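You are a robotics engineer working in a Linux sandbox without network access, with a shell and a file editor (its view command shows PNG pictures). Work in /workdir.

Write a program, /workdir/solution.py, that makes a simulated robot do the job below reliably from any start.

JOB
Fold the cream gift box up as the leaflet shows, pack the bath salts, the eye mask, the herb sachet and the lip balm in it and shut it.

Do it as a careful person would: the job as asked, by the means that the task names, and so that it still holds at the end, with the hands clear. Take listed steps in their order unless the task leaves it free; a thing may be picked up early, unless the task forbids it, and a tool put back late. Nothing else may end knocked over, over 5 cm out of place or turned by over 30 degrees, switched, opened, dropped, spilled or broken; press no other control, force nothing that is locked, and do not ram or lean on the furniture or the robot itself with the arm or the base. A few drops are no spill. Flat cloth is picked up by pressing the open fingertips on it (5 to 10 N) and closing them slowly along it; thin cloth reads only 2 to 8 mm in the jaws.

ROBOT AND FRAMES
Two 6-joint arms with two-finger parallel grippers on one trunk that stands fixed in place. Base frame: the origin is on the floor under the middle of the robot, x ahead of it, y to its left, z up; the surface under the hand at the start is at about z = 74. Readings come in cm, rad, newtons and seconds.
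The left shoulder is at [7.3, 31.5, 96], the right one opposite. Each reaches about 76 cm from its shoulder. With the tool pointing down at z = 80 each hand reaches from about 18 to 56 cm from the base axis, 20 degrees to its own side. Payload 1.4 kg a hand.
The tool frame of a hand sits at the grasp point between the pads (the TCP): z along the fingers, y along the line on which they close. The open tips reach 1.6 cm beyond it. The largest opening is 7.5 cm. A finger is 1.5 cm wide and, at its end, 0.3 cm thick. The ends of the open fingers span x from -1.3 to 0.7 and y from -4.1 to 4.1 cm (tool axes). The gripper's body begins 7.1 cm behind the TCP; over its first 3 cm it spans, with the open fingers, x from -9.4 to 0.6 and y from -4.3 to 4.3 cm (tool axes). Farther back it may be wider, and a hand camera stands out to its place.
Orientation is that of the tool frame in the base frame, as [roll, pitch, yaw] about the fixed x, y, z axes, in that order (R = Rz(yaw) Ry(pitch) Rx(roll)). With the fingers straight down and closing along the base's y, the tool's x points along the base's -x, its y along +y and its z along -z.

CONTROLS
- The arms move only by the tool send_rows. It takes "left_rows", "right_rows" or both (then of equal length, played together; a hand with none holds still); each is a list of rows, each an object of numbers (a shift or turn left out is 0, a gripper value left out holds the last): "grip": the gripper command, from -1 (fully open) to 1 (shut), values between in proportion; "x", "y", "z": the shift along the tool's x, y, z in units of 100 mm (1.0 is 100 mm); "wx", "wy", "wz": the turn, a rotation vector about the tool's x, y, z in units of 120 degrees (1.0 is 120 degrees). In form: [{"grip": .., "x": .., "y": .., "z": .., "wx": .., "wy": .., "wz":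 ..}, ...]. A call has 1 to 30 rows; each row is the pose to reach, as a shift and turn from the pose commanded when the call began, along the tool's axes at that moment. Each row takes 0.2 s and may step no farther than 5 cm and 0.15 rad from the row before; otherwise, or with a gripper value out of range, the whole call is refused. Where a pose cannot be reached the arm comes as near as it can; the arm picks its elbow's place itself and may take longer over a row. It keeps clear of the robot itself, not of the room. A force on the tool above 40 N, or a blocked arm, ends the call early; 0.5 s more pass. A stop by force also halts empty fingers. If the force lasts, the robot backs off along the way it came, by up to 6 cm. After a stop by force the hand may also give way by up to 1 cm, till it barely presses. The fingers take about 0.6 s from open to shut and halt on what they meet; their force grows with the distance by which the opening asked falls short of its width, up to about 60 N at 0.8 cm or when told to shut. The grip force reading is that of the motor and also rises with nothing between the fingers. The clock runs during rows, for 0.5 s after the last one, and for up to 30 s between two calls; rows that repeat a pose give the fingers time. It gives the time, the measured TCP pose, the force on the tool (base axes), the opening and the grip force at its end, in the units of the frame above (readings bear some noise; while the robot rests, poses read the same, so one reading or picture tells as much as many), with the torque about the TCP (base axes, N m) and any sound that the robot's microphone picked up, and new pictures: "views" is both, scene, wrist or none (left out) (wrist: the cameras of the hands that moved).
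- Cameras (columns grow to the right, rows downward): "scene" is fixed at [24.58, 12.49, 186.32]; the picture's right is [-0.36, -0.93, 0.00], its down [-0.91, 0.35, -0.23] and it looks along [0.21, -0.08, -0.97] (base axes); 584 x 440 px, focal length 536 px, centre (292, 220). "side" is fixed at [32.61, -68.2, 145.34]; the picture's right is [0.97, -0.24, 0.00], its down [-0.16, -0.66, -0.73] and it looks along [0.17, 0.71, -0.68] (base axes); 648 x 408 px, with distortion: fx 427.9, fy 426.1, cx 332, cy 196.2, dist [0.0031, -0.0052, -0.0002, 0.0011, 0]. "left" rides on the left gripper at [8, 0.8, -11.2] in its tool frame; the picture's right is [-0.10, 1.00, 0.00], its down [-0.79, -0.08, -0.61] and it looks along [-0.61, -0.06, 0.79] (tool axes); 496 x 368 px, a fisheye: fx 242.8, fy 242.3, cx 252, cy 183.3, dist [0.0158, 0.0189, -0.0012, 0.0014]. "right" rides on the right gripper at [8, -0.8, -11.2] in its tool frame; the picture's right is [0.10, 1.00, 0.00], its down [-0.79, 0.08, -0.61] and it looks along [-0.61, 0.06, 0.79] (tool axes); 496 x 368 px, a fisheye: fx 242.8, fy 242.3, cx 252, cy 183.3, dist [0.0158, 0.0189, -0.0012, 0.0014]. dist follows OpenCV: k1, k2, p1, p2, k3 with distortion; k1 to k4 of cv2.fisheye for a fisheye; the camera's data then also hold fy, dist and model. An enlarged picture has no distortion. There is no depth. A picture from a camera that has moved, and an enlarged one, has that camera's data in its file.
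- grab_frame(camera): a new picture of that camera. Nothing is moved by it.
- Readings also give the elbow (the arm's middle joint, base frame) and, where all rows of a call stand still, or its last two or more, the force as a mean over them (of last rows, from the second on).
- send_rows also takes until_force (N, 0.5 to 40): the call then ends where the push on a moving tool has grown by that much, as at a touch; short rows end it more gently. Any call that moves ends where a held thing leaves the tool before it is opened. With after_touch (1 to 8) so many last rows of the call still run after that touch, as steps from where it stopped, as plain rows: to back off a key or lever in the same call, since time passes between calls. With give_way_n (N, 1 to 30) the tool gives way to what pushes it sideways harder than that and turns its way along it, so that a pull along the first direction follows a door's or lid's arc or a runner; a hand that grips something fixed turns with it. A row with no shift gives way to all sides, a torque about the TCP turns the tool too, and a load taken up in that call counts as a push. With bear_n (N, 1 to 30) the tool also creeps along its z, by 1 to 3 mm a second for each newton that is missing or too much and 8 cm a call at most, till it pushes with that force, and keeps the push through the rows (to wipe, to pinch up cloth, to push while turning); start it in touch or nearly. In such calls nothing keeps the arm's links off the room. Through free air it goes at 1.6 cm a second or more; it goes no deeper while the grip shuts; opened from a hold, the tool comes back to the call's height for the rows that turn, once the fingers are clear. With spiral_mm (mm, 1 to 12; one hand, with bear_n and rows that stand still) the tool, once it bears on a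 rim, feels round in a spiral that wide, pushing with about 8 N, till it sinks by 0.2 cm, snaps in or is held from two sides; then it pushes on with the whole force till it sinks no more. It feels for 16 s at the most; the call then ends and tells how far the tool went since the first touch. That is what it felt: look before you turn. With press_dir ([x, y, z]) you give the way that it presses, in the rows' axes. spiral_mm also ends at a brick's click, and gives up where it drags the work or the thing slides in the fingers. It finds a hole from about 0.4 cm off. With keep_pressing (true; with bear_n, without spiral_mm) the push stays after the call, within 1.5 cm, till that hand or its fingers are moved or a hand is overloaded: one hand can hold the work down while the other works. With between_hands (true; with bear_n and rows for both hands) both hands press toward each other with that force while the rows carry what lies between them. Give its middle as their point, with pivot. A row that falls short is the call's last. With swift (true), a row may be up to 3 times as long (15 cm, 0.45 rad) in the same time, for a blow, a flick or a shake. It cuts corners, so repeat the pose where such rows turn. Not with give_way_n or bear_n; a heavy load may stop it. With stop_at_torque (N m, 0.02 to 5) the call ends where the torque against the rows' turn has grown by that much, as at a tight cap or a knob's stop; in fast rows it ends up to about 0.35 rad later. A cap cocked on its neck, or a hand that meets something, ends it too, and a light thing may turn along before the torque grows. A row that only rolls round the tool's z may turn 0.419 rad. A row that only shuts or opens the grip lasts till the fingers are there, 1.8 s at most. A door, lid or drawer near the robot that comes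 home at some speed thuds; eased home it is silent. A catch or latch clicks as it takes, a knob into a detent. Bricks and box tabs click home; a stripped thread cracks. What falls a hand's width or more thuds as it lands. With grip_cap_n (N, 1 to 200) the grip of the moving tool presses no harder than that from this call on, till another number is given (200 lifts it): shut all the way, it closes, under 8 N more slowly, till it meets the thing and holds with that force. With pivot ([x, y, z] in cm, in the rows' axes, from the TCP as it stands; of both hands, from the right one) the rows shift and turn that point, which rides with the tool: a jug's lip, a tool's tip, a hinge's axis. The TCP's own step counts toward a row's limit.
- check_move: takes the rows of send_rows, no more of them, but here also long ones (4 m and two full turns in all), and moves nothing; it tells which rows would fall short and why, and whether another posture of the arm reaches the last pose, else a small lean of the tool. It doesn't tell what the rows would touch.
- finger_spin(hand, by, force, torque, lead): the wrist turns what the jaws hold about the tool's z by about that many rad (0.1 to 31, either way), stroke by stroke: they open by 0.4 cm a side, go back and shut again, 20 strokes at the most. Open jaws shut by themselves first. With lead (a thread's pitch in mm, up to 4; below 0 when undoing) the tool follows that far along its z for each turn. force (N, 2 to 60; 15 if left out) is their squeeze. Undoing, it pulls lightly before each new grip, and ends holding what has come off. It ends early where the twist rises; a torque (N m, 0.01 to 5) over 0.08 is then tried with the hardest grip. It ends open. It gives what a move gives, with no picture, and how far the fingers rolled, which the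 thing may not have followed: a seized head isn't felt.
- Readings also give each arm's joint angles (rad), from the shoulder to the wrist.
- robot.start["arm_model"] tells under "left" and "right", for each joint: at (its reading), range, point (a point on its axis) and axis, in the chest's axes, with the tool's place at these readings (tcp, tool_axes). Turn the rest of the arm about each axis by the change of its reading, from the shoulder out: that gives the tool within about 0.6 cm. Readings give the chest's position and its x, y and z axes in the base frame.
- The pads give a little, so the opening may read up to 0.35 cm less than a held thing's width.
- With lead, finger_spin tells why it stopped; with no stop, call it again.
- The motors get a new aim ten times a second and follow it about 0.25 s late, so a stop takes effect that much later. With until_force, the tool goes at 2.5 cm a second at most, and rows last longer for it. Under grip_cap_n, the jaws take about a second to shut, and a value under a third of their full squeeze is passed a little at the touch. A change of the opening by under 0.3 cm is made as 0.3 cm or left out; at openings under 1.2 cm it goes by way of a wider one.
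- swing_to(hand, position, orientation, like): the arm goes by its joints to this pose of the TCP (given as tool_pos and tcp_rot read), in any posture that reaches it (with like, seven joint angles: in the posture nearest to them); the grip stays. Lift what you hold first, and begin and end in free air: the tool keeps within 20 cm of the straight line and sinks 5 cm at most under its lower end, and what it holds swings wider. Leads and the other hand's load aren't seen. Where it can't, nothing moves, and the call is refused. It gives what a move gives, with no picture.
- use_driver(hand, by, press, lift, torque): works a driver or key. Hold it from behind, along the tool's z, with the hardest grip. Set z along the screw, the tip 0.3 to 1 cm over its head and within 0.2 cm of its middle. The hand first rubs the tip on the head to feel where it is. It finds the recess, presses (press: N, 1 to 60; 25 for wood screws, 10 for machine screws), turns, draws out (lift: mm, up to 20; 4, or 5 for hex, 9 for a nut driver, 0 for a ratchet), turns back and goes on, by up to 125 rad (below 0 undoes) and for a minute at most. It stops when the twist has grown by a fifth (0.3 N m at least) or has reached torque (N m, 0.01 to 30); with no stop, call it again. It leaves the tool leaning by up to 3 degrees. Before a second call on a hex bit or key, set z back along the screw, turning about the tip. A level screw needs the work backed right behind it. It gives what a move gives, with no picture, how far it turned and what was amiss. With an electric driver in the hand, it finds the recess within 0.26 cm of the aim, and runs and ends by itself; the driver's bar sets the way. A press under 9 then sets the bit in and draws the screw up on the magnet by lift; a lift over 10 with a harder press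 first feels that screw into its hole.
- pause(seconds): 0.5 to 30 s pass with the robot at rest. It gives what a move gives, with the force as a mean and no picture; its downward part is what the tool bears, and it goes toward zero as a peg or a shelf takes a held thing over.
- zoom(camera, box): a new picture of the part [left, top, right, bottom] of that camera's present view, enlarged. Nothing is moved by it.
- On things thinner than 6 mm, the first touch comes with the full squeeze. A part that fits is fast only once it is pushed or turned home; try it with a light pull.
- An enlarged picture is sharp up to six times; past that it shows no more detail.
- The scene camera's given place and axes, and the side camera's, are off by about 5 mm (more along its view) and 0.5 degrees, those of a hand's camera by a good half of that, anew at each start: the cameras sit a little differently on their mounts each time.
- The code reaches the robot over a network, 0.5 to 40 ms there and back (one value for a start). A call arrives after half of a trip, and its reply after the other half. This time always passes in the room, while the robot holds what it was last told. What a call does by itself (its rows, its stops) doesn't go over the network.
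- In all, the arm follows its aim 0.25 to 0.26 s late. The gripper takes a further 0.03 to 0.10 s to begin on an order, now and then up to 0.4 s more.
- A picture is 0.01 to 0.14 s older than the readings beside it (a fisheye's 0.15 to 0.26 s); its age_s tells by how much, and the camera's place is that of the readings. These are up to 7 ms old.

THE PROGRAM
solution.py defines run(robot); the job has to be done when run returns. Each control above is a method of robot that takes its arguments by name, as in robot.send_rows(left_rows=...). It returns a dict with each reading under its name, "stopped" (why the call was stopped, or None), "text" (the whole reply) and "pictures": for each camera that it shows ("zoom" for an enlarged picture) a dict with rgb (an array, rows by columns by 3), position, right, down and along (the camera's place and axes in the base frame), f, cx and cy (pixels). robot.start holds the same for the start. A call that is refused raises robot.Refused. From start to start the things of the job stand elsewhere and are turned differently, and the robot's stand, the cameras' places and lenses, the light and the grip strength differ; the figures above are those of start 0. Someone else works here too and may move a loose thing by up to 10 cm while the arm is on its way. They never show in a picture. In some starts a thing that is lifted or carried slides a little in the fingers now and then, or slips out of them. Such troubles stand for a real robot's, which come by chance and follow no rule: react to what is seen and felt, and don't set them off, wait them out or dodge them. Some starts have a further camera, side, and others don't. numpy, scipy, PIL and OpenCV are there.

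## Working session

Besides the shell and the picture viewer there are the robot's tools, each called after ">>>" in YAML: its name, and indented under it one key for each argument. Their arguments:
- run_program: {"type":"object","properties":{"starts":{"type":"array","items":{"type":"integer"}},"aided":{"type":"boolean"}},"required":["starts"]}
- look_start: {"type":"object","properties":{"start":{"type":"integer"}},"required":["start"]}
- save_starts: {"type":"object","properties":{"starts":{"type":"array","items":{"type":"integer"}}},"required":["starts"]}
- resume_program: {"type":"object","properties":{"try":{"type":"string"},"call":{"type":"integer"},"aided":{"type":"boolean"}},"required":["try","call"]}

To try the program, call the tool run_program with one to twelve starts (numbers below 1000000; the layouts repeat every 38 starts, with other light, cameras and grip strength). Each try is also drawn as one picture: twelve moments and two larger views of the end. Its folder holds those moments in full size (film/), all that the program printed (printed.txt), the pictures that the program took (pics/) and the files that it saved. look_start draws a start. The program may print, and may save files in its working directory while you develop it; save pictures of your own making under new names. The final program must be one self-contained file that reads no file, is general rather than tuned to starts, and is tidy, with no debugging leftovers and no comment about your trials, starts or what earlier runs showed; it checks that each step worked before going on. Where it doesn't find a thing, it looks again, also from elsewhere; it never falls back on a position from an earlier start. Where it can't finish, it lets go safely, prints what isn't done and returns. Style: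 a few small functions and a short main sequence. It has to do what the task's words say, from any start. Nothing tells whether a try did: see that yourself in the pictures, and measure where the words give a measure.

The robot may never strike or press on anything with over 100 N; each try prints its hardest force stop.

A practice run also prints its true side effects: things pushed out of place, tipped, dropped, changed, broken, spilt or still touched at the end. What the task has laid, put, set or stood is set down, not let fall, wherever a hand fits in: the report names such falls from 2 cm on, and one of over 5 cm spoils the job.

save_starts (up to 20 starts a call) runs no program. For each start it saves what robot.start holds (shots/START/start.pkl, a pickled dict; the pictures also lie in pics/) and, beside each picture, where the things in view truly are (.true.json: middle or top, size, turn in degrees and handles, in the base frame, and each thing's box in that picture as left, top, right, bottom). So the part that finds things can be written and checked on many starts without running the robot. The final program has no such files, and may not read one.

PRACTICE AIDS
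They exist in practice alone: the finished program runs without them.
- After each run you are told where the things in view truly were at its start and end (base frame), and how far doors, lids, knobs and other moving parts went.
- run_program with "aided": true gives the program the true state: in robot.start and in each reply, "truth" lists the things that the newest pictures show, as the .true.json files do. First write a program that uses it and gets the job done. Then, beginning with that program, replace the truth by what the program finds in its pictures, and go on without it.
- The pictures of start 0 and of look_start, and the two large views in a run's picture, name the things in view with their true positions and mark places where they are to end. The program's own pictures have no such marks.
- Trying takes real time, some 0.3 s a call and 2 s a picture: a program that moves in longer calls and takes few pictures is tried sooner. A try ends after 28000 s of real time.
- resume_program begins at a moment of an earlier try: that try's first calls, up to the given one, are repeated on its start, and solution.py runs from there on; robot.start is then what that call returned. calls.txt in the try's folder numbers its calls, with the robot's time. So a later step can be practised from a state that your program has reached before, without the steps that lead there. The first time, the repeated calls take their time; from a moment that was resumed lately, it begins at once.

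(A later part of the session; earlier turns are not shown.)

```bash
cd /workdir && cat src/body.py src/plan.py
```

```text
# ---------------------------------------------------------------- keeping clear; bulk is told as balls: x, y, z, radius

def beads(a, b, count):
    return np.linspace(a, b, count).tolist()


FINGER = np.array(beads([0.2, 0.3, -1.6, 0.4], [-1.6, 0.3, -1.6, 0.4], 3)
                  + beads([0.0, 0.5, -3.0, 0.6], [-2.8, 0.5, -3.0, 0.6], 3)
                  + beads([-0.3, 0.9, -4.8, 0.9], [-4.2, 0.9, -4.8, 0.9], 4)
                  + beads([-0.6, 1.2, -7.0, 1.3], [-8.2, 1.2, -7.2, 1.3], 5))
PALM = np.array([[x, y, -9.8, 1.9] for x in (-1.2, -4.4, -7.6) for y in (-2.7, 0, 2.7)]
                + beads([-4.4, 0, -13.0, 3.5], [-4.4, 0, -16.0, 3.5], 2)
                + beads([0.5, 0, -13.0, 1.2], [5.5, 0, -13.2, 1.2], 3) + [[8.6, 0, -13.6, 2.2]])
UNFIT = 12.0
LINKS = 9           # how many of an arm's balls lie between its wrist and shoulder
TRUNK_FRONT, TRUNK_TOP = 15.8, 86.0
PANEL_GAPS = np.array([cv2.distanceTransform(1 - mask, cv2.DIST_L2, 5) / 10 for mask in PANEL_MASKS])


def hand_balls(pose, width):
    finger = FINGER + [0, width / 2, 0, 0]
    balls = np.vstack([finger, finger * [1, -1, 1, 1], PALM])
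    return np.column_stack([carry(pose, balls[:, :3]), balls[:, 3]])


def arm_balls(hand, q, width):
    """The fingers first, then the rest of the hand, then the links."""
    pose, (_, shoulder, elbow, fore, wrist, _), axes = forward(hand, q)
    links = [[*wrist, 4.0], [*(wrist + 5.0 * SIDE[hand] * axes[4]), 4.6], *beads([*fore, 4.8], [*(elbow + 3 * UP), 6.4], 6),
             *beads([*elbow, 5.0], [*shoulder, 5.0], 5)[1:-1]]
    return np.vstack([hand_balls(pose, width), links])


def gap_between(a, b):
    return (cdist(a[:, :3], b[:, :3]) - a[:, 3:] - b[:, 3]).min(initial=np.inf)


def gaps_to_ledge(balls, facing, front, top):
    """For the table or the trunk, whose front faces along x (1) or against it (-1)."""
    return np.hypot(np.maximum(facing * (balls[:, 0] - front), 0), np.maximum(balls[:, 2] - top, 0)) - balls[:, 3]


def gaps_to_panels(balls, poses):
    local = (balls[:, :3] - poses[:, None, :3, 3]) @ poses[:, :3, :3]
    cell = np.clip((local[..., :2] + 35) * 10, 0, 699).astype(int)
    beside = PANEL_GAPS[np.arange(len(poses))[:, None] % len(PANELS), cell[..., 1], cell[..., 0]] + np.maximum(local[..., 1] - 35, 0)
    return np.hypot(beside, np.maximum(np.abs(local[..., 2] - CARD / 2) - CARD / 2, 0)) - balls[:, 3]


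def penalty(gap, least, enough):
    """Nothing with room enough, 1 at the least gap, and soon more than UNFIT below that."""
    short = max(0.0, (enough - gap) / (enough - least))
    return short ** 2 + 100 * max(0.0, short - 1)


def cheapest(options, cost):
    """Of (cost so far, option) pairs, the one that is cheapest with its further cost(option, budget); and that sum."""
    best, lowest = None, np.inf
    for so_far, option in sorted(options, key=lambda pair: pair[0]):
        if so_far >= lowest:
            break
        total = so_far + cost(option, lowest - so_far)
        if total < lowest:
            best, lowest = option, total
    return best, lowest


# ---------------------------------------------------------------- choosing postures and ways

Step = namedtuple("Step", "pose width angles axes load squeeze base", defaults=(np.eye(3), 0.0, 0.0, "floor"))
Step.__doc__ = """A hand's pose in the box frame, its opening, the creases' angles by then, the pushed panel's axes (along
its crease, out from it, into it), the force that it should take, one to keep up towards the crease, and the panel
that lies on the table."""

PIN_FORCE = 24.0
ELBOW_RESERVE = np.array([0, 0, 0.18, 0, 0, 0])
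FLOOR = list(product((-5.5, -3, 0, 3, 5.5), (-5, -2.5, 0, 2.5, 5)))
LEGS = {(6, 0): 0.0, (2, 0): 0.1, (0, 0): 0.2, (12, 0): 0.2, (0, 8): 0.2}    # a way's ends: cm up, cm back along the tool, and the cost
DETOURS = np.array([[0, -1, 0.3, 0.5, 0, 0], [0, 1, -1.6, 0.6, 0, 0], [0, 0, 0, 0, 0, 3]])    # joints' turns: up, outward, round


class Work:
    """The robot and what it knows of its workplace."""

    def __init__(self, robot):
        self.robot, self.belief = robot, Belief()
        self.arms = [Arm(robot, hand, self.belief) for hand in SIDE]
        self.arms[0].partner, self.arms[1].partner = self.arms[::-1]
        self.things, self.edge, self.holder, self.caution, self.latched = np.zeros((0, 4)), 0.0, None, 0.0, False

    def panels(self, angles, base="floor"):
        maps = folded({**self.belief.angles, **angles})
        return self.belief.box @ inverse(maps[base]) @ np.array(list(maps.values()))

    def turned(self, vector):
        return self.belief.box[:3, :3] @ vector

    def view(self, arm):
        """A picture from a hand's camera; the joints' offsets differ a little from posture to posture."""
        self.belief.doubt(arm.hand, 0.004)
        return View(self.belief, self.robot.grab_frame(camera=arm.hand)["pictures"][arm.hand], arm, self.blockers())

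    def blockers(self):
        return np.vstack([arm_balls(arm.hand, arm.q + self.belief[arm.hand], arm.width) for arm in self.arms])

    def aim(self, arm):
        """Corrects where a hand is taken to be, by a picture from where it stands."""
        return fit_box(self.view(arm))

    def on_table(self, point):
        """How far behind the table's edge a point of the box frame lies."""
        return carry(self.belief.box, point)[0] - self.edge


def bulk(arm):
    """The room that an arm takes up; the robot also keeps the other one clear of where it is aimed."""
    return np.vstack([arm_balls(arm.hand, q, arm.width) for q in (arm.wanted + arm.belief[arm.hand], joints_for(arm.hand, arm.aim))])


def awkward(work, hand, q, width, panels, touching=(), others=(), push=None, budget=np.inf):
    """What speaks against a posture (infinite if it can't be taken or is over budget), and the room that it takes up."""
    read = q - work.belief[hand]
    aim = read if push is None else read + push @ jacobian(hand, q)[:3] * (1 + FLEX) / STIFFNESS
    margin = np.min([read - JOINT_LOW - ELBOW_RESERVE, JOINT_HIGH - read, aim - JOINT_LOW, JOINT_HIGH - aim + 0.03]
                    / np.array([1, 1, 1.7, 1, 1, 0.8]))
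    cost = penalty(margin, 0.04, 0.25)
    if margin < 0.01 or cost > budget:
        return np.inf, None
    balls = arm_balls(hand, q, width)
    room = np.vstack([balls, arm_balls(hand, aim, width)])
    gap = min([gaps_to_ledge(room, 1, TRUNK_FRONT, TRUNK_TOP).min() - 0.5] + [gap_between(room, other) for other in others])
    cost += penalty(gap - work.caution, 1.0, 3.5) + penalty(gap_between(balls, work.things), 0.7, 2.5)
    if cost > budget:
        return np.inf, None
    gaps, table = gaps_to_panels(balls, panels), gaps_to_ledge(balls, -1, work.edge, TABLE)
    gaps[np.resize([name in touching for name in PANELS], len(gaps)), :2 * len(FINGER)] += 1.4
    table[:2 * len(FINGER)] += 1.0
    return cost + penalty(min(gaps.min(), table.min()), 0.3, 1.3), room


def stroke_cost(work, arm, steps, touching, others=()):
    """The same for a whole stroke, judged by some of its steps."""
    total, room, postures = 0.0, [], []
    for step in steps:
        postures.append(joints_for(arm.hand, work.belief.box @ step.pose))
        if np.any((postures[-1] < JOINT_LOW) | (postures[-1] > JOINT_HIGH)):
            return np.inf, None
    for step, q in zip(steps, postures):
        push = work.turned(step.axes @ [0, -step.squeeze, step.load]) if step.load else None
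        cost, balls = awkward(work, arm.hand, q, step.width, work.panels(step.angles, step.base), touching, others, push)
        if cost > UNFIT:
            return np.inf, None
        total, room = max(total, cost) + 0.2 * min(total, cost), room + [balls]
    return total, room


def choose_pin(work, arm, spots, steps, others):
    """Where and how a hand best presses the card down, out of the way of a stroke. spots: (cost, (x, y))"""
    panels, side = np.vstack([work.panels(step.angles, step.base) for step in steps]), SIDE[arm.hand]
    options = [(cost + (tilt / 50) ** 2 + abs(camera) / 900, (spot, side * way, tilt, side * way + camera))
               for cost, spot in spots if work.on_table([*spot, 0]) > 2
               for way, tilt, camera in product(range(60, 181, 24), (12, 22, 31, 40), (0, -45, 45, -90, 90, 180))]
    if arm is work.holder:
        here = carry(inverse(work.belief.box), arm.goal[:3, 3])[:2]
        options += [(cost - 1.0, "stay") for cost, spot in spots if np.linalg.norm(here - spot) < 1.5]

    def pose(option):
        return arm.goal if option == "stay" else rigid(lean(*option[1:]), carry(work.belief.box, [*option[0], CARD]))

    best, cost = cheapest(options, lambda option, budget: awkward(work, arm.hand, joints_for(arm.hand, pose(option)), 0, panels,
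                                                                  (), others, -PIN_FORCE * UP, min(budget, UNFIT))[0])
    return None if best in (None, "stay") else inverse(work.belief.box) @ pose(best), cost


def share_out(work, options, keys, touching, spots):
    """The cost, the arm that works, its option and the other one's pin. keys(option) gives telling steps of the work."""
    best = (np.inf, None, None, None)
    for arm in work.arms:
        left = list(options)
        for _ in range(3):
            option, cost = cheapest(left, lambda option, _: stroke_cost(work, arm, keys(option), touching)[0])
            if cost >= best[0]:
                break
            if not spots:
                best = (cost, arm, option, None)
                break
            steps, left = keys(option), [pair for pair in left if pair[1] != option]
            pin, more = choose_pin(work, arm.partner, spots, steps, stroke_cost(work, arm, steps, touching)[1])
            best = min(best, (cost + more, arm, option, pin), key=lambda plan: plan[0])
            if more < 1.5:
                break
    return best


def way(arm, pose, leave, arrive, *detour):
    """Joint readings that lead to a pose: straight out, across with a detour, straight in."""
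    def off(end, up, back):
        return shifted(end, up * UP - back * end[:3, 2])

    first, bulge = arm.line(off(arm.goal, *leave), pace=2.0), detour @ DETOURS
    last = [arm.joints(off(pose, *row)) for row in np.linspace(arrive, (0, 0), sum(arrive) // 2 + 1)]
    turns = np.abs(last[0] - first[-1]) + 2 * np.abs(bulge)
    part = np.linspace(0, 1, int((turns / [0.075, 0.075, 0.1, 0.1, 0.12, 0.13]).max()) + 2)[1:-1, None]
    return first + list(first[-1] + part * (last[0] - first[-1]) + np.sin(np.pi * part) * bulge) + last


def travel(work, arm, pose, width=None, may_ask=True):
    """Takes a hand through free air to a pose; the other arm may be asked to make way."""
    panels, others = work.panels({}), [bulk(arm.partner)]
    widths = (arm.width, arm.width if width is None else width)
    ends = np.array([arm.goal[:3, 3], pose[:3, 3]])

    def cost_at(q, opening):
        at_end = np.linalg.norm(ends - arm.true_pose(q)[:3, 3], axis=1).min() < 2.5
        return awkward(work, arm.hand, q + work.belief[arm.hand], opening, panels, PANELS if at_end else (), others)[0]

    def cost(option, budget):
        path, highest = way(arm, pose, *option), 0.0
        for k in sorted(range(len(path)), key=lambda k: k % 4):
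            highest = max(highest, cost_at(path[k], np.interp(k, (0, len(path)), widths)) - anyway)
            if highest >= min(budget, UNFIT):
                return np.inf
        return highest

    anyway = min(max(map(cost_at, (arm.wanted, arm.joints(pose)), widths)), 1000)
    options = product(LEGS, LEGS, (0, 0.15, 0.3, 0.5), (0, 0.25, -0.25), (0, 0.3, -0.3))
    best, _ = cheapest([(LEGS[option[0]] + LEGS[option[1]] + 1.5 * np.abs(option[2:]).sum(), option) for option in options], cost)
    if best:
        arm.follow(way(arm, pose, *best), width=widths if abs(widths[1] - widths[0]) > 0.3 else None)
    elif may_ask and not work.holder:
        park(work, arm.partner, False)
        travel(work, arm, pose, width, False)
    else:
        raise Trouble(f"the {arm.hand} arm finds no clear way")


def park(work, arm, may_ask=True):
    pose = rigid(lean(0, 0, SIDE[arm.hand] * 140), [25, SIDE[arm.hand] * 43, 94])
    if apart(arm.goal, pose)[0] > 3:
        travel(work, arm, pose, None, may_ask)


def let_go(work):
    """Takes the hand that presses the card down off it."""
    arm, work.holder = work.holder, None
    if arm:
        arm.follow([arm.wanted] * 4)
        arm.shift(1.5 * UP)


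def stand_back(work, arm):
    let_go(work)
    park(work, arm)


def pin_down(work, arm, pin):
    """Presses the card down with shut fingers; with no pin given, the hand stays on the present one."""
    if pin is None:
        return
    let_go(work)
    park(work, arm.partner)
    pose = work.belief.box @ pin
    travel(work, arm, shifted(pose, 1.2 * UP), 0)
    arm.move(pose, pace=0.5)
    arm.press(-0.7 * PIN_FORCE * UP)
    arm.follow([arm.wanted] * 3, push=arm.push * np.clip(PIN_FORCE / max(arm.force[2], 1), 1.0, 1.6))
    work.holder = arm


def brace(work, force):
    """The pressing hand also pushes that way (box frame), against what is to come."""
    arm = work.holder
    arm.follow([arm.wanted] * 2, push=work.turned(force) + arm.push[2] * UP)


def sweep(work, arm, steps, offset=0.0, most=15.0):
    """Pushes a panel through the steps, adding force for as long as the fingertips lag. Tells whether they stayed on it."""
    extra, width = np.zeros(3), arm.width
    for step in steps:
        axes = work.turned(step.axes)
        for _ in range(2):
            force = extra + axes @ [0, -step.squeeze, step.load]
            arm.move(shifted(work.belief.box @ step.pose, offset), push=force / max(1.0, np.linalg.norm(force) / most),
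                     pace=np.interp(step.squeeze, (3, 6, 10), (0.6, 0.3, 0.15)),
                     width=None if abs(step.width - width) < 0.3 else (width, step.width))
            width, (_, out, into) = step.width, arm.lack @ axes
            work.note(arm, step, force @ axes)
            if step.squeeze > 3.5 and out > 1.3:
                return False
            lag = axes @ [0, 0 if step.squeeze else out, max(into, 0)]
            extra = 0.75 * extra + 2.5 * lag / max(1.0, np.linalg.norm(lag) / 1.2)
            if np.linalg.norm(lag) < 0.9:
                break
    return True


def withdraw(work):
    """Both hands let go, draw back and go to their parking places."""
    work.holder = None
    for arm in work.arms:
        with suppress(Trouble):
            arm.follow([arm.q] * 3, width=2.5 if 0.1 < arm.width < 2.2 else None)
            if arm.goal[2, 3] < TABLE + 12:
                arm.move(arm.goal @ rigid(np.eye(3), -3 * UP), pace=1.0)
    for arm in work.arms + work.arms[:1]:
        with suppress(Trouble):
            park(work, arm, False)


def persist(work, job):
    """Does a job; after a mishap the hands withdraw, and it is taken up again with a fresh look and more room."""
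    for work.caution in (0.0, 0.5, 1.0):
        try:
            return job(work)
        except Trouble as trouble:
            print("Taking it up again:", trouble)
            withdraw(work)
            work.look()
    job(work)
```

```bash
cd /workdir && cat src/fold.py
```

```text
# ---------------------------------------------------------------- folding by pushing

Flap = namedtuple("Flap", "shares out end spots force first")
FLAPS = {   # how a bend is shared among its creases, the way out, its free end, places along that, the grip on it (N), the first lift
    "side+": Flap({"side+": 1.0}, np.array([1, 0, 0]), 13.5, (-3, 0, 3), 11.0, 22),
    "side-": Flap({"side-": 1.0}, np.array([-1, 0, 0]), 13.5, (-3, 0, 3), 11.0, 22),
    "front": Flap({"front": 0.62, "top": 0.2, "inner": 0.18}, np.array([0, -1, 0]), 18.08, (0,), 5.0, 36),
    "back": Flap({"back": 0.53, "lid": 0.39, "flap": 0.08}, np.array([0, 1, 0]), 31.62, (-3, 0, 3), 4.0, 36),
}
FOR_WALLS, FOR_WINGS, FOR_LID = (37, -12, 175), (39, -12, 130), (38, -10, 170)     # where the box is best placed
OVERHANG_FROM = 27  # with the table's edge so far off, the near side can stick out over it
TAPER = 14.0        # degrees between a finger's back and the tool's axis
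OVERBEND = 140      # a little past the most that a crease bends; only so it stays near a right angle
HEEL = np.array([-10.4, 0, -7.9])      # the corner of the gripper's body, from the fingertips
ATTEMPTS = 7
CREEP = 4.0         # seconds for which a bend is held


def stages(*stops, by):
    """Evenly spaced rows of numbers through the stops; the first column changes by at most `by`."""
    rows = [np.array(stops[0], float)]
    for a, b in zip(stops, stops[1:]):
        rows += list(np.linspace(a, b, int(abs(b[0] - a[0]) / by) + 2)[1:])
    return rows


def crease_moment(angle, rest):
    """N cm that a crease takes at an angle, coming from the one at which it rests."""
    return 0.55 * np.clip(angle - rest, 0, 0.36 * angle + 6.4)


def flap_step(flap, option, now, angles, roll, depth, squeeze=0.0):
    """Shut fingers, rolled inward, with their back on a flap's free end and their tips `depth` past it."""
    spot, camera, pitch = option
    along, last = cross(flap.out, UP), list(flap.shares)[-1]
    panel = folded(angles)[last]
    axes = panel[:3, :3] @ np.column_stack([along, flap.out, UP])
    R = turn(along, roll) @ turn(flap.out, pitch) @ frame(-UP, camera * along)
    down = turn(along, roll + TAPER) @ -UP
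    past = down if down @ axes[:, 2] < 0 else -axes[:, 1]
    tip = carry(panel, flap.end * flap.out + spot * along) + depth * past + 0.2 * turn(along, roll) @ flap.out
    return Step(rigid(R, tip), 0.0, angles, axes, crease_moment(angles[last], now[last]) / 4.0, squeeze)


def bend(flap, angles):
    return sum(angles[name] for name in flap.shares)


def bent(flap, now, total):
    """A flap's angles when it is bent on from the present ones to that total."""
    return {name: now[name] + share * (total - bend(flap, now)) for name, share in flap.shares.items()}


def end_height(flap, angles):
    return carry(folded(angles)[list(flap.shares)[-1]], flap.end * flap.out)[2]


def prise_steps(flap, option, now):
    """A flap that lies flat rises by friction on its edge, so long as the finger's back overhangs it."""
    rows = stages((bend(flap, now), bend(flap, now)), (flap.first, flap.first - 5), by=flap.first / 6.9)
    return [flap_step(flap, option, now, bent(flap, now, a), roll, 0, flap.force) for a, roll in rows]


def side_steps(flap, option, now, depth):
    start = bend(flap, now)
    rows = stages((start, -10, depth, 8.0), (max(45, start + 5), -10, depth, 6.0), by=7)[:-1]
    rows += stages(rows.pop(), (75, 0, max(depth, 0.9), 2.0), (90, 0, 1.3, 0.0), (OVERBEND, 0, 1.3, 0.0), by=15)
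    steps = [flap_step(flap, option, now, bent(flap, now, a), *more) for a, *more in rows]
    return steps + [steps[-1]._replace(load=steps[-1].load + 2)]


def front_steps(flap, option, now, depth):
    rows = stages((now["front"], 1, -12, depth, 4.0), (max(48, now["front"] + 5), 6, -12, depth, 2.0), (84, 8, -15, 1.3, 0.0), by=10)
    return [flap_step(flap, option, now, dict(front=front, top=top, inner=top), *more) for front, top, *more in rows]


def roll_steps(flap, option, now, depth):
    """One of the open fingers carries the inner wall over the ears and tucks it in; the other comes to back the front wall."""
    hook, steps = now["top"] + now["inner"], []
    stops = [(bend(flap, now), now["front"], now["top"], 2.0, -15, -14.5), (84 + hook, 76, now["top"] + 2, 2.0, -26, -10.2)]
    stops += [stop for stop in ((162, 81, 3, 1.8, -35, -8.9), (171, 88, 4, 1.6, -32, -8.3), (185, 85, 5, 1.6, -23, -8.8), (197, 85, 8, 1.6, -15, -9.2),
                                (236, 85, 30, 1.6, 0, -9.5)) if stop[0] > 88 + hook]
    for a, front, top, depth, roll, behind in stages(*stops, by=12):
        step = flap_step(flap, option, now, dict(front=front, top=top, inner=a - front - top), roll, depth)
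        closing = turn(cross(flap.out, UP), roll) @ flap.out
        width = np.clip((behind - step.pose[1, 3]) / closing[1], 1.3, 6.0) if a > 85 + hook else 4.2
        step = step._replace(pose=shifted(step.pose, closing * width / 2), width=width)
        if a > 178:
            steps.append(step._replace(axes=-np.eye(3), load=np.interp(a, (160, 200, 230), (2, 6, 8))))
        else:
            steps.append(step._replace(axes=turn([-1, 0, 0], front) @ np.diag([-1, -1, 1]), load=(front - now["front"]) / 30,
                                       squeeze=np.interp(a, (150, 170), (0.7, 1.8))))
    return steps


def behind_lid(option, back, lid, roll, up, load=0.0):
    """Shut fingers with their tips on the lid's outer face, `up` cm from the back wall."""
    spot, camera, pitch = option
    angles, along = {"back": back, "lid": lid}, np.array([1.0, 0, 0])
    panel = folded(angles)["lid"]
    R = turn(along, roll) @ turn([0, 1, 0], pitch) @ frame(-UP, camera * along)
    return Step(rigid(R, carry(panel, [spot, 12.81 + up, -0.25])), 0.0, angles, panel[:3, :3], load)


def lid_steps(flap, option, now, depth):
    """The lid is lifted by its far end; then the fingers slide down behind it and push the back wall upright."""
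    start = bend(flap, now)
    stops = [(start, 0 if depth < 1 else -15, 3.0)] + [stop for stop in ((45, -20, 1.5), (100, -25, 0.0)) if stop[0] > start + 5]
    steps = [flap_step(flap, option, now, bent(flap, now, a), roll, depth, squeeze)._replace(load=1.5)
             for a, roll, squeeze in stages(*stops, by=12)]
    return steps + [behind_lid(option, *row) for row in stages((57, 38, -28, 14, 2), (72, 35, -38, 6, 3), (92, 30, -42, 2.5, 6), by=6)]


def flap_options(flap):
    return [((pitch / 25) ** 2 + abs(spot) / 40, (spot, camera, pitch))
            for spot, camera, pitch in product(flap.spots, (1, -1), (0, -12, 12, -24, 24, -33, 33))]


def engage(work, arm, step):
    """Brings the fingertips to a flap's end, by way of the table if they belong on it. Returns how far off they read."""
    out = work.turned(unit(cross(UP, step.axes[:, 0])))
    travel(work, arm, shifted(work.belief.box @ step.pose, 1.2 * out + 1.2 * UP), step.width)
    work.aim(arm)
    start, down = work.belief.box @ step.pose, np.zeros(3)
    if step.pose[2, 3] > 0.3 or work.on_table(step.pose[:3, 3]) < 0:
        arm.move(shifted(start, 1.0 * out), pace=0.5)
        arm.settle(0.2)
    else:
        down = -4 * UP
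        arm.move(shifted(start, 0.9 * out - 0.2 * UP), pace=0.3, push=down / 2)
        start[2, 3] = arm.pose[2, 3]
    if step.squeeze > 5:
        arm.move(start, pace=0.25, push=-5 * out + down)
        arm.follow([arm.wanted] * 4, push=-step.squeeze * out + down)
    work.note(arm, step, arm.pose[:3, 3] - (work.belief.box @ step.pose)[:3, 3])
    return np.clip(arm.pose[:3, 3] - (work.belief.box @ step.pose)[:3, 3], -0.7, 0.7) * (step.squeeze > 5)


def prise(work, arm, steps):
    if sweep(work, arm, steps[1:], engage(work, arm, steps[0])):
        work.robot.pause(seconds=CREEP)
    arm.shift(2.0 * work.turned(unit(cross(UP, steps[0].axes[:, 0]))), pace=0.5)


def push_over(work, arm, steps, back):
    """Pushes a flap along the steps, holds it there, and goes back with it till it has sprung back."""
    offset = engage(work, arm, steps[0])
    if sweep(work, arm, steps[1:], offset):
        work.robot.pause(seconds=CREEP)
        arm.move(*[shifted(work.belief.box @ step.pose, offset) for step in back], pace=1.2)
    arm.shift(1.5 * UP)


def raise_side(work, arm, steps):
    back = [step for step in steps[::-1] if sum(step.angles.values()) > 60]
    push_over(work, arm, steps, back + [back[-1]._replace(pose=shifted(back[-1].pose, -back[-1].axes[:, 2]))])


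def raise_front(work, arm, steps):
    push_over(work, arm, steps, [steps[-1]._replace(pose=shifted(steps[-1].pose, [0, -5, 0]))])


def raise_back(work, arm, steps):
    push_over(work, arm, steps, [steps[-1]._replace(pose=shifted(steps[-1].pose, [0, 10, 2]))])


def roll_over(work, arm, steps):
    """In the end the gripper's body presses on the wall's top while the jaws knead the inner wall, till both tabs click."""
    sweep(work, arm, steps[1:], engage(work, arm, steps[0]))
    R, clicks = steps[-1].pose[:3, :3], arm.clicks + 2
    pose, heel = rigid(R, [steps[-1].pose[0, 3], -7.45, 5.15 - (R @ HEEL)[2]]), wrench(-UP, work.turned(0.8 * R @ HEEL))
    arm.move(work.belief.box @ pose, pace=0.12, push=10 * heel, width=(arm.width, 1.05), hold=2)
    for force, width in product((20, 20, 21, 22, 23, 24, 24), (0.6, 1.6)):
        if arm.clicks < clicks and arm.lack[2] > -2:
            arm.follow([arm.wanted] * 5, push=force * heel, width=width)
            work.note(arm, steps[-1], arm.force)
    work.latched = arm.clicks >= clicks
    arm.follow([arm.wanted] * 4, width=3.0)
    arm.shift(7 * UP, width=(3.0, 6.8))


def fold_flap(work, name, make_steps, perform, done, may_prise=False, ways=None, also=()):
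    """Folds a flap up from the table, with the other hand pressing the floor down."""
    flap, failed = FLAPS[name], []
    spots = [(cross([*spot, 0], flap.out)[2] ** 2 / 8 + (spot @ flap.out[:2] - 2) ** 2 / 60, spot) for spot in FLOOR]

    def gap(option):
        """The room under the flap's end; a fingertip can't stand on the table close to its edge."""
        height, behind = end_height(flap, work.belief.angles), work.on_table(flap.end * flap.out + option[0] * cross(flap.out, UP))
        return 1.3 if behind < -2.0 else min(height, 1.3) if behind > 2.0 or height > 0.8 else -1.0

    @lru_cache(None)
    def keys(option, room):
        now = work.belief.angles
        steps = make_steps(flap, option, now if room > 0.3 else bent(flap, now, 10), max(room, 0.8))
        start = steps[0] if room > 0.3 else prise_steps(flap, option, now)[0]
        lifted = [] if room > 0.3 else prise_steps(flap, option, now)[-1:]
        return steps[::-4] + [start, start._replace(pose=shifted(start.pose, 1.2 * (flap.out + UP)))] + lifted

    def plan():
        options = [(cost + failed.count(option), option) for cost, option in ways or flap_options(flap) if gap(option) > (-1 if may_prise else 0.3)]
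        return share_out(work, options, lambda option: keys(option, gap(option)), (*flap.shares, *also), spots)

    for attempt in range(ATTEMPTS):
        before = bend(flap, work.belief.angles)
        if done(work.belief.angles):
            return
        keys.cache_clear()
        arm, option, pin = with_room(work, FOR_WALLS, plan)
        pin_down(work, arm.partner, pin)
        brace(work, 0.5 * flap.force * flap.out)
        if gap(option) > 0.3:
            perform(work, arm, make_steps(flap, option, work.belief.angles, gap(option)))
        else:
            prise(work, arm, prise_steps(flap, option, work.belief.angles))
        work.look(arm)
        if bend(flap, work.belief.angles) < before + 3:
            failed.append(option)
    raise Trouble(f"the {name} doesn't stay up")


# ---------------------------------------------------------------- folding by gripping and turning

def grip_step(name, angles, middle, approach, camera, width=0.0):
    """Jaws on a panel's two faces: they come along `approach` and are centred on a point of the blank."""
    R = frame(approach, camera * cross(UP, approach))
    return Step(folded(angles)[name] @ rigid(R, np.array([*middle, CARD / 2]) + R @ [0.9, 0, 1.3]), width, angles)


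def wall_hold(name, angle, spot, slant, camera):
    s = PANELS[name][2][0]
    return grip_step(name, {name: angle}, (s * 11.8, spot), turn(UP, slant) @ [-s, 0, 0], camera)


def drawn_back(step):
    return step._replace(pose=step.pose @ rigid(np.eye(3), -3.8 * UP), width=max(step.width, 2.5))


def twist_steps(name, now, middle, approach, camera, early, *stops):
    """Open jaws come over the panel, turned `early` degrees ahead of it, shut, take it through the stops and leave it."""
    start = {key: now[key] for key in stops[-1]}
    over = grip_step(name, start, middle, approach, camera, 3.0 + early / 10)
    ahead = grip_step(name, {**start, name: start[name] + early}, middle, approach, camera)
    pad = rigid(np.eye(3), [-0.9, 0, -1.3])
    over = over._replace(pose=rigid(ahead.pose[:3, :3], (over.pose @ pad)[:3, 3]) @ inverse(pad))
    rows = stages(*[[stop[name], *(stop[key] for key in start)] for stop in (ahead.angles, *stops)], by=7)
    steps = [grip_step(name, dict(zip(start, row[1:])), middle, approach, camera) for row in rows]
    return [drawn_back(over), over, *steps, drawn_back(steps[-1])]


def rest_after(angle):
    return 0.64 * (angle - 12)


def twist(work, arm, name, steps, down=0.0):
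    """Plays such steps, and waits where the panel is bent most."""
    travel(work, arm, work.belief.box @ steps[0].pose, steps[0].width)
    work.aim(arm)
    poses, most = [work.belief.box @ step.pose for step in steps], int(np.argmax([step.angles[name] for step in steps]))
    arm.move(poses[0])
    arm.settle(0.2)
    arm.move(poses[1], pace=1.2)
    arm.move(poses[2], pace=0.5, width=(steps[1].width, 0), hold=3)
    work.note(arm, steps[2], np.zeros(3))
    arm.move(*poses[3:most + 1], pace=2.0, push=-down * UP)
    work.note(arm, steps[most], np.zeros(3))
    work.robot.pause(seconds=CREEP)
    work.note(arm, steps[most], np.zeros(3))
    if steps[0].base == "floor":
        arm.move(*poses[most + 1:-1], pace=2.0)
    else:
        arm.move(*poses[most + 1:-2], pace=2.0)
        let_go(work)
        arm.move(poses[-2], pace=1.0)
    arm.grip(steps[-1].width, hold=1)
    arm.move(poses[-1], pace=1.5)


def fold_by_twist(work, name, options, make_steps, touching, spots, liked, done):
    @lru_cache(None)
    def keys(option):
        steps = make_steps(work.belief.angles, *option)
        most = int(np.argmax([step.angles[name] for step in steps]))
        return [steps[k] for k in (most, 0, 1, (most + 2) // 2, -1)]

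    for attempt in range(4):
        if done(work.belief.angles):
            return
        keys.cache_clear()
        arm, option, pin = with_room(work, liked, lambda: share_out(work, options, keys, touching, spots))
        pin_down(work, arm.partner, pin) if spots else stand_back(work, arm.partner)
        twist(work, arm, name, make_steps(work.belief.angles, *option), 0.0 if spots else 5.0)
        work.look(arm)
    raise Trouble(f"the {name} doesn't stay in")


def fold_ear(work, name):
    side, (s, e) = PANELS[name][0], np.sign(PANELS[name][3][0])

    def make_steps(now, camera, early, slant, end):
        return twist_steps(name, now, (s * 12.0, e * 11.1), turn(UP, slant) @ [-s, 0, 0], camera, early,
                           {side: 87, name: now[name] + early + 10}, {side: 87, name: end}, {side: 84, name: rest_after(end) + 4})

    options = [((early / 35) ** 2 + (slant / 20) ** 2 + (155 - end) / 10, (camera, early, slant, end)) for camera, early, slant, end
               in product((1, -1), (0, 15, 30, 42), (0, -10, 10, -20, 20), (155, 145, 115))
               if rest_after(end) > work.belief.angles[name] + 5]
    spots = [(0.0, spot) for spot in [*product((-4, 0, 4), (-4, 4)), (0, 0), *product((-4, 0, 4), (-15.5, 17, 23))]]
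    fold_by_twist(work, name, options, make_steps, (name, side), spots, FOR_WALLS, lambda now: now[name] > 79)


def crease_front(work):
    """Turns the inner wall over while the front wall leans out; a mere push would bend the front wall too far."""
    def make_steps(now, camera, spot, slant, front, end):
        return twist_steps("inner", now, (spot, -16.7), turn(UP, slant) @ [0, 1, 0], camera, 10,
                           {"front": front, "top": 10, "inner": end}, {"front": 42, "top": 2, "inner": rest_after(end)})

    options = [((slant / 30) ** 2 + abs(spot) / 20 + (125 - end) / 12 + (35 - front) / 30, (camera, spot, slant, front, end))
               for camera, spot, slant, front, end in product((1, -1), (0, -2, 2), (0, -15, 15, -30, 30), (35, 22, 12), (125, 112, 100))]
    fold_by_twist(work, "inner", options, make_steps, ("inner", "top"), None, FOR_WALLS, lambda now: now["top"] + now["inner"] > 54)


def fold_wing(work, name):
    s = np.sign(PANELS[name][2][0])

    def make_steps(now, early, slant, lid, end):
        held = {"back": now["back"] + lid / 2, "lid": now["lid"] + lid / 2}
        return twist_steps(name, now, (s * 11.6, 24.6), turn(UP, -s * slant) @ [0, -1, 0], -s, early,
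                           {**held, name: end}, {"back": now["back"], "lid": now["lid"], name: rest_after(end) + 4})

    options = [((early / 35) ** 2 + (slant / 30) ** 2 + (lid / 40) ** 2 + (OVERBEND + 5 - end) / 5, (early, slant, lid, end))
               for early, slant, lid, end in product((0, 15, 30, 42), (0, 12, 24), (0, -15, 15), (OVERBEND + 5, OVERBEND - 3))]
    fold_by_twist(work, name, options, make_steps, (name, "lid", "flap"), [(0.0, spot) for spot in FLOOR], FOR_WINGS, lambda now: now[name] > 76)


def fold_tuck(work):
    def make_steps(now, camera, early, spot, slant, end):
        return twist_steps("flap", now, (spot, 30.4), turn(UP, slant) @ [0, -1, 0], camera, early,
                           {"back": 12, "lid": 6, "flap": end}, {"back": 30, "lid": 14, "flap": rest_after(end) + 4})

    options = [((early / 35) ** 2 + (slant / 30) ** 2 + abs(spot) / 20 + (OVERBEND - end) / 15, (camera, early, spot, slant, end))
               for camera, early, spot, slant, end in product((1, -1), (0, 25), (0, -3, 3), (0, -15, 15, -30, 30), (OVERBEND, 125, 110))]
    fold_by_twist(work, "flap", options, make_steps, ("flap", "lid"), [(0.0, spot) for spot in FLOOR], FOR_LID, lambda now: now["flap"] > 58)


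def tip_floor(work, name, walls):
    """Starts a wall's crease: one hand presses that wall down, the other lifts the floor by a side that is up."""
    at, out = (np.array([*v, 0.0]) for v in PANELS[name][1:3])

    def make_steps(now, wall, spot, slant, camera, end):
        hold = wall_hold(wall, now[wall], spot, slant, camera)
        steps = [hold._replace(pose=inverse(folded({name: a})[name]) @ hold.pose, angles={name: a}, base=name)
                 for a, in stages((0,), (end,), (rest_after(end),), by=5)]
        return [drawn_back(steps[0]._replace(width=3.5)), steps[0]._replace(width=3.5), *steps, steps[0], drawn_back(steps[0])]

    options = [(abs(spot + 3 * out[1]) / 10 + (slant / 30) ** 2 + (42 - end) / 10, (wall, spot, slant, camera, end))
               for wall, spot, slant, camera, end in product(walls, (0, -3, 3), (0, -15, 15, -30, 30), (1, -1), (42, 33))]
    spots = [(abs(along) / 10, (at + 2 * out + along * cross(UP, out))[:2]) for along in (-5, -2.5, 0, 2.5, 5)]
    fold_by_twist(work, name, options, make_steps, (name, *walls), spots, FOR_WALLS, lambda now: now[name] > 10)


def fold_sides(work):
    far, near = ("side-", "side+") if work.turned([1, 0, 0])[0] < 0 else ("side+", "side-")
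    fold_flap(work, far, side_steps, raise_side, lambda now: now[far] > 72, may_prise=True)
    if work.edge < OVERHANG_FROM:
        tip_floor(work, near, [far])
    fold_flap(work, near, side_steps, raise_side, lambda now: now[near] > 72)


def roll_front(work):
    ways = [(cost, (spot * camera, camera, -pitch * camera)) for (cost, pitch), spot, camera in product(((0, 25), (1, 20)), (5, 4, 6.3), (1, -1))]
    fold_flap(work, "front", roll_steps, roll_over, lambda now: work.latched, ways=ways, also=("front ear+", "front ear-"))
```

```bash
cd /workdir && cat src/place.py src/dev.py src/m1.py tools/mk.py
```

```text
# ---------------------------------------------------------------- putting the box where the hands have room

EASY = 4.0          # a plan that costs less is good enough
DRAG_FORCE = 8.0


@contextmanager
def supposing(work, place):
    """Lets the box stand elsewhere, in thought."""
    index, real = work.belief.index["box"], work.belief["box"]
    work.belief.x[index] = place
    yield
    work.belief.x[index] = real


def card_points(work):
    return place_points(np.array(list(folded(work.belief.angles).values()))[EDGE_PANEL], EDGE_POINT)[::3]


def clearance(work, points, place):
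    """The least by which the card is clear of things and of the trunk, and its middle behind the table's edge."""
    points = carry(placed(place), points)
    return min(gap_between(np.pad(points, ((0, 0), (0, 1))), work.things) - 1.5, points[:, 0].min() - TRUNK_FRONT - 1.5,
               points[:, 0].mean() - work.edge - 3, place[0] - work.edge - 4)


def walls_up(work):
    return [name for name in ("side+", "side-") if work.belief.angles[name] > 60]


def free_places(work, liked):
    """Places to which the box can be slid, those near the one liked first. A flat blank keeps its turn."""
    here, points = work.belief["box"], card_points(work)
    turns = np.radians(liked[2] + np.arange(-45, 46, 15)) if walls_up(work) else here[3:]
    places = [np.array([x, y, here[2], here[3] + (yaw - here[3] + np.pi) % (2 * np.pi) - np.pi])
              for x, y, yaw in product(liked[0] + np.arange(-3, 16, 3), liked[1] + np.arange(-16, 13, 4), turns)]
    places.sort(key=lambda p: np.hypot(p[0] - liked[0], (p[1] - liked[1]) / 2) + 8 * (1 - np.cos(p[3] - np.radians(liked[2]))) ** 0.5)
    least = min(clearance(work, points, here) - 0.3, 0)
    return (p for p in places if clearance(work, points, p) > 0
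            and all(clearance(work, points, between) > least for between in np.linspace(here, p, 8)))


def holds(work):
    """Ways to take hold of the box, with their cost: jaws on a side wall, or else a finger on the floor."""
    now = work.belief.angles
    if walls_up(work):
        return [(abs(spot) / 20 + (slant / 30) ** 2, wall_hold(name, 86, spot, slant, camera))
                for name, spot, slant, camera in product(walls_up(work), (0, -3, 3), (0, -20, 20), (1, -1))]
    return [((tilt / 50) ** 2 + np.hypot(*spot) / 30, Step(rigid(lean(way, tilt, way + camera), [*spot, CARD]), 0.0, now, -np.eye(3), DRAG_FORCE))
            for spot, way, tilt, camera in product(((0, 0), (0, -5), (0, 5), (5, 0)), range(0, 360, 45), (8, 25), (0, 90, -90))]


def slide(work, place):
    """Slides the box towards a place, as far as one hand can with one hold."""
    here, gripped = work.belief["box"], bool(walls_up(work))

    def cost(option, budget):
        arm, step, part = option
        total = 0.0
        for at in np.linspace(here + part * (place - here), here, 4):
            with supposing(work, at):
                total = max(total, stroke_cost(work, arm, [step, drawn_back(step)], PANELS)[0])
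            if total > min(budget, UNFIT):
                return np.inf
        return total

    best, _ = cheapest([(so_far + 6 * (1 - part), (arm, step, part)) for so_far, step in holds(work)
                        for arm in work.arms for part in (1.0, 0.6, 0.3)], cost)
    if not best:
        raise Trouble("no hand can move the box")
    arm, step, part = best
    park(work, arm.partner)
    travel(work, arm, work.belief.box @ drawn_back(step).pose, 3.5 * gripped)
    work.aim(arm)
    here = work.belief["box"]
    arm.move(work.belief.box @ step.pose, pace=1.0)
    push = np.zeros(3) if gripped else DRAG_FORCE * (0.5 * unit((place - here)[:3] * [1, 1, 0]) - UP)
    arm.grip(0, hold=1) if gripped else arm.press(push * UP)
    held, start = inverse(work.belief.box) @ arm.goal, arm.pose
    arm.follow([arm.wanted] * 2, push=push)
    arm.move(*[placed(at) @ held for at in np.linspace(here, here + part * (place - here), 9)[1:]], pace=1.2, push=push, hold=2)
    box = arm.pose @ inverse(start) @ work.belief.box
    turned = rotvec(box[:3, :3] @ work.belief.box[:3, :3].T)[2] * gripped
    work.belief.assume("box", [*box[:2, 3], here[2], here[3] + turned], [1.0, 1.0, 0.05, 0.06])
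    arm.grip(3.0, hold=1) if gripped else arm.follow([arm.wanted] * 3)
    arm.move(arm.goal @ rigid(np.eye(3), -4 * UP), pace=1.5)
    work.look(arm)
    return part == 1


def bring(work, place):
    let_go(work)
    for attempt in range(5):
        if slide(work, place):
            return
    raise Trouble("the box doesn't get to its place")


def with_room(work, liked, plan):
    """plan() gives a cost and what is to be done; if that is too awkward where the box stands, the box is moved first."""
    for attempt in range(4):
        cost, *found = plan()
        if cost < EASY * (1 + attempt) and cost < UNFIT:
            return found
        let_go(work)
        tried = []
        for place in islice(free_places(work, liked), 60):
            with supposing(work, place):
                tried.append((plan()[0], place))
            if tried[-1][0] < 0.75 * EASY + len(tried) / 15:
                break
        lowest, place = min(tried, key=lambda pair: pair[0], default=(np.inf, None))
        if lowest < min(cost - 1, UNFIT):
            bring(work, place)
        elif cost < UNFIT:
            return plan()[1:]
    raise Trouble("the hands find no room for it")


import pickle, base64, time, os
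ONCE=False
np.set_printoptions(precision=2,suppress=True,linewidth=170)
SHORT={'right side':'side+','left side':'side-','right front ear':'front ear+','left front ear':'front ear-','right back ear':'back ear+','left back ear':'back ear-','front wall':'front','wall top':'top','inner wall':'inner','back wall':'back','lid':'lid','right lid wing':'wing+','left lid wing':'wing-','lid flap':'flap'}
import builtins
def print(*a,**k):
    if STATE!='dry': builtins.print(*a,file=open('notes.txt','a'))
    if STATE=='dry' or not str(a[0]).startswith('  '): builtins.print(*a,**k)
class Spy:
    def __init__(s,robot): s.r=robot; s.start=robot.start; s.T={}; s.n=0; s.log=[]; s.Refused=robot.Refused; s.clock=0; s.note(robot.start)
    def note(s,r):
        s.now={t['name']:t for t in r.get('truth',[])}; s.T.update(s.now); s.clock=r.get('clock',s.clock); s.last=r
        for k,v in r.items():
            if any(w in k for w in('sound','heard','micro','click','thud','out of reach')) or k=='stopped' and v: print('  !!',s.n,k,v)
        if re.search('click|thud|crack',r.get('text','')): print('  !! text',s.n,[l for l in r['text'].split('\n') if re.search('click|thud|crack',l)])
        s.log.append({'n':s.n,**{k:v for k,v in r.items() if k not in('pictures','text')}})
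    def __getattr__(s,name):
        def f(**kw):
            r=getattr(s.r,name)(**kw); s.n+=1; s.note(r); return r
        return f
    def angles(s,T=None): return {SHORT[n[15:]]:t['now'] for n,t in (T or s.now).items() if 'now' in t and n[15:] in SHORT}
def brief(d): return ' '.join(f"{k.replace(' ear','E').replace('front','f').replace('back','b').replace('side','s')}={v:.0f}" for k,v in d.items() if abs(v)>.5)
def true_edge(start):
    t=next(t for t in start['truth'] if t['name']=='cream gift box'); return EDGES[min(EDGES,key=lambda k:np.hypot(k[0]-t['centre'][0],k[1]-t['centre'][1]))]
class Dev(Work):
    verbose=True; dry=False
    def __init__(s,robot):
        Work.__init__(s,Spy(robot)); s.views=[]; s.marks={}; s.t0=time.time()
        s.cams={k:{a:b for a,b in v.items() if a!='rgb'}|{'shape':v['rgb'].shape} for k,v in robot.start.get('pictures',{}).items()}
        if STATE and STATE!='dry':
            d=pickle.loads(base64.b64decode(STATE)); s.belief.x,s.belief.P,s.things,s.cams,s.robot.n,s.robot.T=d['x'],d['P'],d['things'],d['cams'],d['n'],d['T']
            for a,v in zip(s.arms,d['arms']): a.__dict__.update(v)
            s.__dict__.update(d.get('more',{})); s.holder=next((a for a in s.arms if a.hand==d['holder']),None)
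    def mark(s,name):
        s.marks[name]=dict(holder=s.holder and s.holder.hand,x=s.belief.x.copy(),P=s.belief.P.copy(),things=s.things,cams=s.cams,n=s.robot.n,T=dict(s.robot.T),arms=[{k:v for k,v in a.__dict__.items() if k not in('robot','belief','partner')} for a in s.arms],
            more={k:v for k,v in s.__dict__.items() if k in('edge','gifts','board','leaflet','packed','latched')})
        t=s.robot.T.get('cream gift box',{})
        print(f'== {name} call {s.robot.n} t={s.robot.clock:.0f} real {time.time()-s.t0:.0f} box',t.get('centre'),t.get('yaw'),t.get('tilt'),brief(s.robot.angles(s.robot.T)))
    def save(s): pickle.dump(dict(log=s.robot.log,marks=s.marks,views=s.views,joints=JOINTS),open('log.pkl','wb'))
    def zoom(s,cam='scene',c=(0,3,2),half=15):
        pic=s.cams[cam]; P=carry(s.belief.box,c)
        u=pixels(pic,carry(inverse(camera_pose(pic)),P)); k=half*pic['f']/np.linalg.norm(P-pic['position']); H,W=pic['shape'][:2]
        return s.robot.zoom(camera=cam,box=[int(v) for v in (max(0,u[0]-k*W/H),max(0,u[1]-k),min(W,u[0]+k*W/H),min(H,u[1]+k))])['pictures']['zoom']
    def sync(s):
        t=s.robot.T['cream gift box']; y=np.radians(t['yaw']); y+=2*np.pi*round((s.belief['box'][3]-y)/2/np.pi)
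        s.belief.assume('box',[*t['centre'][:2],74,y],[.05,.05,.02,.007])
        for k,v in s.robot.angles(s.robot.T).items(): s.belief.assume(k,v,.3)
    def keep(s,pic,arm=None):
        s.views.append(dict(pic=pic,hand=arm and arm.hand,x=s.belief.x.copy(),P=s.belief.P.copy(),n=s.robot.n,T=dict(s.robot.T),arms=[{k:v for k,v in a.__dict__.items() if k not in('robot','belief','partner')} for a in s.arms]))
    def look(s,arm=None):
        if arm: s.keep(s.robot.grab_frame(camera=arm.hand)['pictures'][arm.hand],arm)
        s.keep(s.zoom(c=(0,5,2),half=21)); s.sync()
    def aim(s,arm):
        if s.dry: return 1
        p=arm.pose; v=s.view(arm); s.keep(v.pic,arm); s.sync(); share=fit_box(v); print(f'  aim {share:.2f}',s.belief.box[:3,:3].T@(arm.pose-p)[:3,3]); return share
    def local(s,a): return carry(inverse(s.belief.box),a.pose[:3,3])
    def note(s,arm,step,force):
        if s.verbose:
            A=s.robot.angles(); print('  ',s.robot.n,' '.join(f"{v:.0f}>{A.get(k,np.nan):.0f}" for k,v in step.angles.items()),*([f"| s {A.get('side+',np.nan):.0f} {A.get('side-',np.nan):.0f} e {A.get('front ear+',np.nan):.0f} {A.get('front ear-',np.nan):.0f} w {arm.width}"] if 'inner' in step.angles else []),s.local(arm),'lack',s.belief.box[:3,:3].T@arm.lack,'F',force.round(1))
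    def calibrate(s,a):
        sg=SIDE[a.hand]
        for k,(v,R) in enumerate((((0,0,14),lean(sg*140,15,sg*160)),((-4,-sg*2,7),lean(sg*120,35,sg*120)),((5,-sg*2,7),lean(sg*70,20,sg*70)))):
            T=rigid(R,carry(s.belief.box,v))
            if joint_margin(a.hand,T)<.08: print('skip',k); continue
            travel(s,a,T,7.5 if k==0 else 0); a.follow([a.wanted],hold=2)
            view=s.view(a); s.keep(view.pic,a); fit_fingertips(view); fit_box(view)
        print(a.hand,(s.belief[a.hand]*1000).round(0),s.belief[a.hand+' camera'][:3]); park(s,a)
    def true_board(s):
        g=np.array([s.robot.T[n]['centre'] for n in('bath salts','eye mask','lip balm','herb sachet')]); a=unit((g[3]-g[0])*[1,1,0]); c=g.mean(0)*[1,1,0]
        s.things=np.array([[*(c+y*a+x*cross(UP,a)+75.2*UP),2.0] for x in(-4.5,-1.5,1.5,4.5) for y in np.arange(-13,13.1,2.6)])
    def begin(s):
        s.sync(); s.true_board(); s.edge=true_edge(s.robot.start)
        for a in s.arms: park(s,a)
        for a in s.arms: s.calibrate(a)
        s.zoom(); s.sync()
_share=share_out
def share_out(*a):
    t=time.time(); c,*p=_share(*a)
    if c<UNFIT: print(f'  plan {c:.1f} at',a[0].belief['box'][[0,1,3]]*[1,1,57.3],p[0].hand,p[1],'pin',*(['stay'] if p[2] is None else [p[2][:2,3],(-p[2][:3,2]).round(2),p[2][:3,0].round(1)]),f'{time.time()-t:.1f}s')
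    return c,*p
_slide=slide
def slide(work,place):
    r=_slide(work,place); print('  slid',r,place*[1,1,1,57.3],work.belief['box']*[1,1,1,57.3]); return r
def steps_run(robot,todo):
    w=Dev(robot); names=[n for n,_ in todo]
    try:
        for name,f in todo[names.index(FROM)+1 if FROM else 0:]:
            (f(w) if os.environ.get('X') or ONCE else persist(w,f)); w.mark(name)
            if name==UNTIL: break
    except Trouble as e: print('TROUBLE',e); w.mark('trouble')
    finally: w.save()
def explain(work,hand,q,width,others=()):
    B=arm_balls(hand,q,width); g=gaps_to_panels(B,work.panels({})); k=np.unravel_index(g.argmin(),g.shape)
    return f"margin {np.minimum(q-JOINT_LOW,JOINT_HIGH-q)} panel {list(PANELS)[k[0]]} ball {k[1]} {g.min():.1f} table {(B[:,2]-B[:,3]-TABLE).min():.1f} things {gap_between(B,work.things):.1f} trunk {gaps_to_ledge(B[:-LINKS],1,TRUNK_FRONT,TRUNK_TOP).min():.1f} other {[round(gap_between(B[:-4],o),1) for o in others]}"
_travel=travel
def travel(work,arm,pose,*a):
    try: _travel(work,arm,pose,*a)
    except Trouble as e:
        if 'clear way' in str(e):
            for T in(arm.goal,pose): print('   ',T[:3,3],explain(work,arm.hand,joints_for(arm.hand,T),arm.width,[bulk(arm.partner)]))
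        raise

_play=Arm.play; JOINTS=[]
def play(a,steps,**o):
    before=joints_for(a.hand,a.read_pose); _play(a,steps,**o)
    JOINTS.append((a.robot.n,a.hand,before,joints_for(a.hand,a.read_pose),joints_for(a.hand,a.aim),a.wanted,a.lead,a.push,a.force))
Arm.play=play
EDGES={(47.1, -4.6): 29.6, (46.4, -1.6): 24.6, (36.0, -15.1): 23.8, (48.0, -33.9): 28.6, (52.8, -7.5): 32.8, (42.6, -17.1): 23.8, (40.0, -19.8): 23.4, (51.0, -16.0): 29.2, (29.3, -6.5): 13.6, (49.5, -14.8): 26.4, (42.8, -19.5): 14.4, (33.0, -10.9): 18.2, (45.4, -19.2): 29.4, (43.2, -8.8): 29.6, (35.9, -18.1): 19.8, (41.4, -5.6): 14.2, (45.7, -14.6): 34.0, (38.4, -18.6): 24.2, (46.5, -20.7): 34.0, (48.1, -12.8): 27.8, (42.8, -7.9): 26.8, (43.5, -28.6): 27.2, (43.4, -2.5): 27.8, (53.4, -23.9): 33.8, (53.6, -25.0): 38.4, (38.9, -16.5): 19.0, (51.0, -20.1): 33.6, (35.2, -18.2): 19.6, (47.2, -3.9): 28.8, (35.6, -18.7): 22.2, (47.5, -8.5): 24.8, (52.5, -17.9): 29.0, (41.0, -9.7): 24.4, (45.6, -23.3): 29.0, (43.6, -20.2): 23.6, (42.0, -22.7): 23.8, (46.5, -4.2): 33.4, (34.3, -6.1): 19.6}
SIDES=('side+','side-')
TODO=([('begin',Dev.begin)]+[('side-',lambda w:fold_flap(w,'side-',side_steps,raise_side,lambda a:a['side-']>72,True)),('side+',fold_sides)]
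      +[(n.replace(' ',''),lambda w,n=n:fold_ear(w,n)) for n in('back ear+','back ear-','front ear-','front ear+')]
      +[('again',lambda w:[fold_ear(w,n) for n in('front ear+','front ear-')]),('tipfront',lambda w:tip_floor(w,'front',SIDES)),('up',lambda w:fold_flap(w,'front',front_steps,raise_front,lambda a:a['front']>38,False)),('crease',crease_front),('front',roll_front),('trouble',lambda w:0),('tipback',lambda w:tip_floor(w,'back',SIDES)),
        ('back',lambda w:fold_flap(w,'back',lid_steps,raise_back,lambda a:a['back']>40,False))]
      +[(n,lambda w,n=n:fold_wing(w,n)) for n in('wing+','wing-')]+[('flap',fold_tuck)])
GOAL=(42,-14,165)
def run(robot): steps_run(robot,TODO)
ONCE=True; ATTEMPTS=2
"""mk.py main.py [until] [run from]"""
import sys,glob,pickle,base64,py_compile,os
mods=os.environ.get('MODS','kin model cam est arm body plan fold place').split()
a=sys.argv[1:]+[None]*4
src=''.join(open(f'/workdir/src/{m}.py').read() for m in mods)+open('/workdir/src/dev.py').read()+'\n'+open('/workdir/src/'+a[0]).read()
state=None
if a[2]:
    r=a[2].split(':'); d=sorted(glob.glob('/workdir/runs/%03d_'%int(r[0])+('start'+r[1] if r[1:] else '*')))[0]; m=pickle.load(open(d+'/log.pkl','rb'))['marks'][a[3]]
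    state=base64.b64encode(pickle.dumps(m)); print(os.path.basename(d),'call',m['n'])
open('/workdir/solution.py','w').write(src+f'\nUNTIL={a[1]!r}\nFROM={a[3]!r}\nSTATE={state!r}\n'); py_compile.compile('/workdir/solution.py',doraise=True)
```

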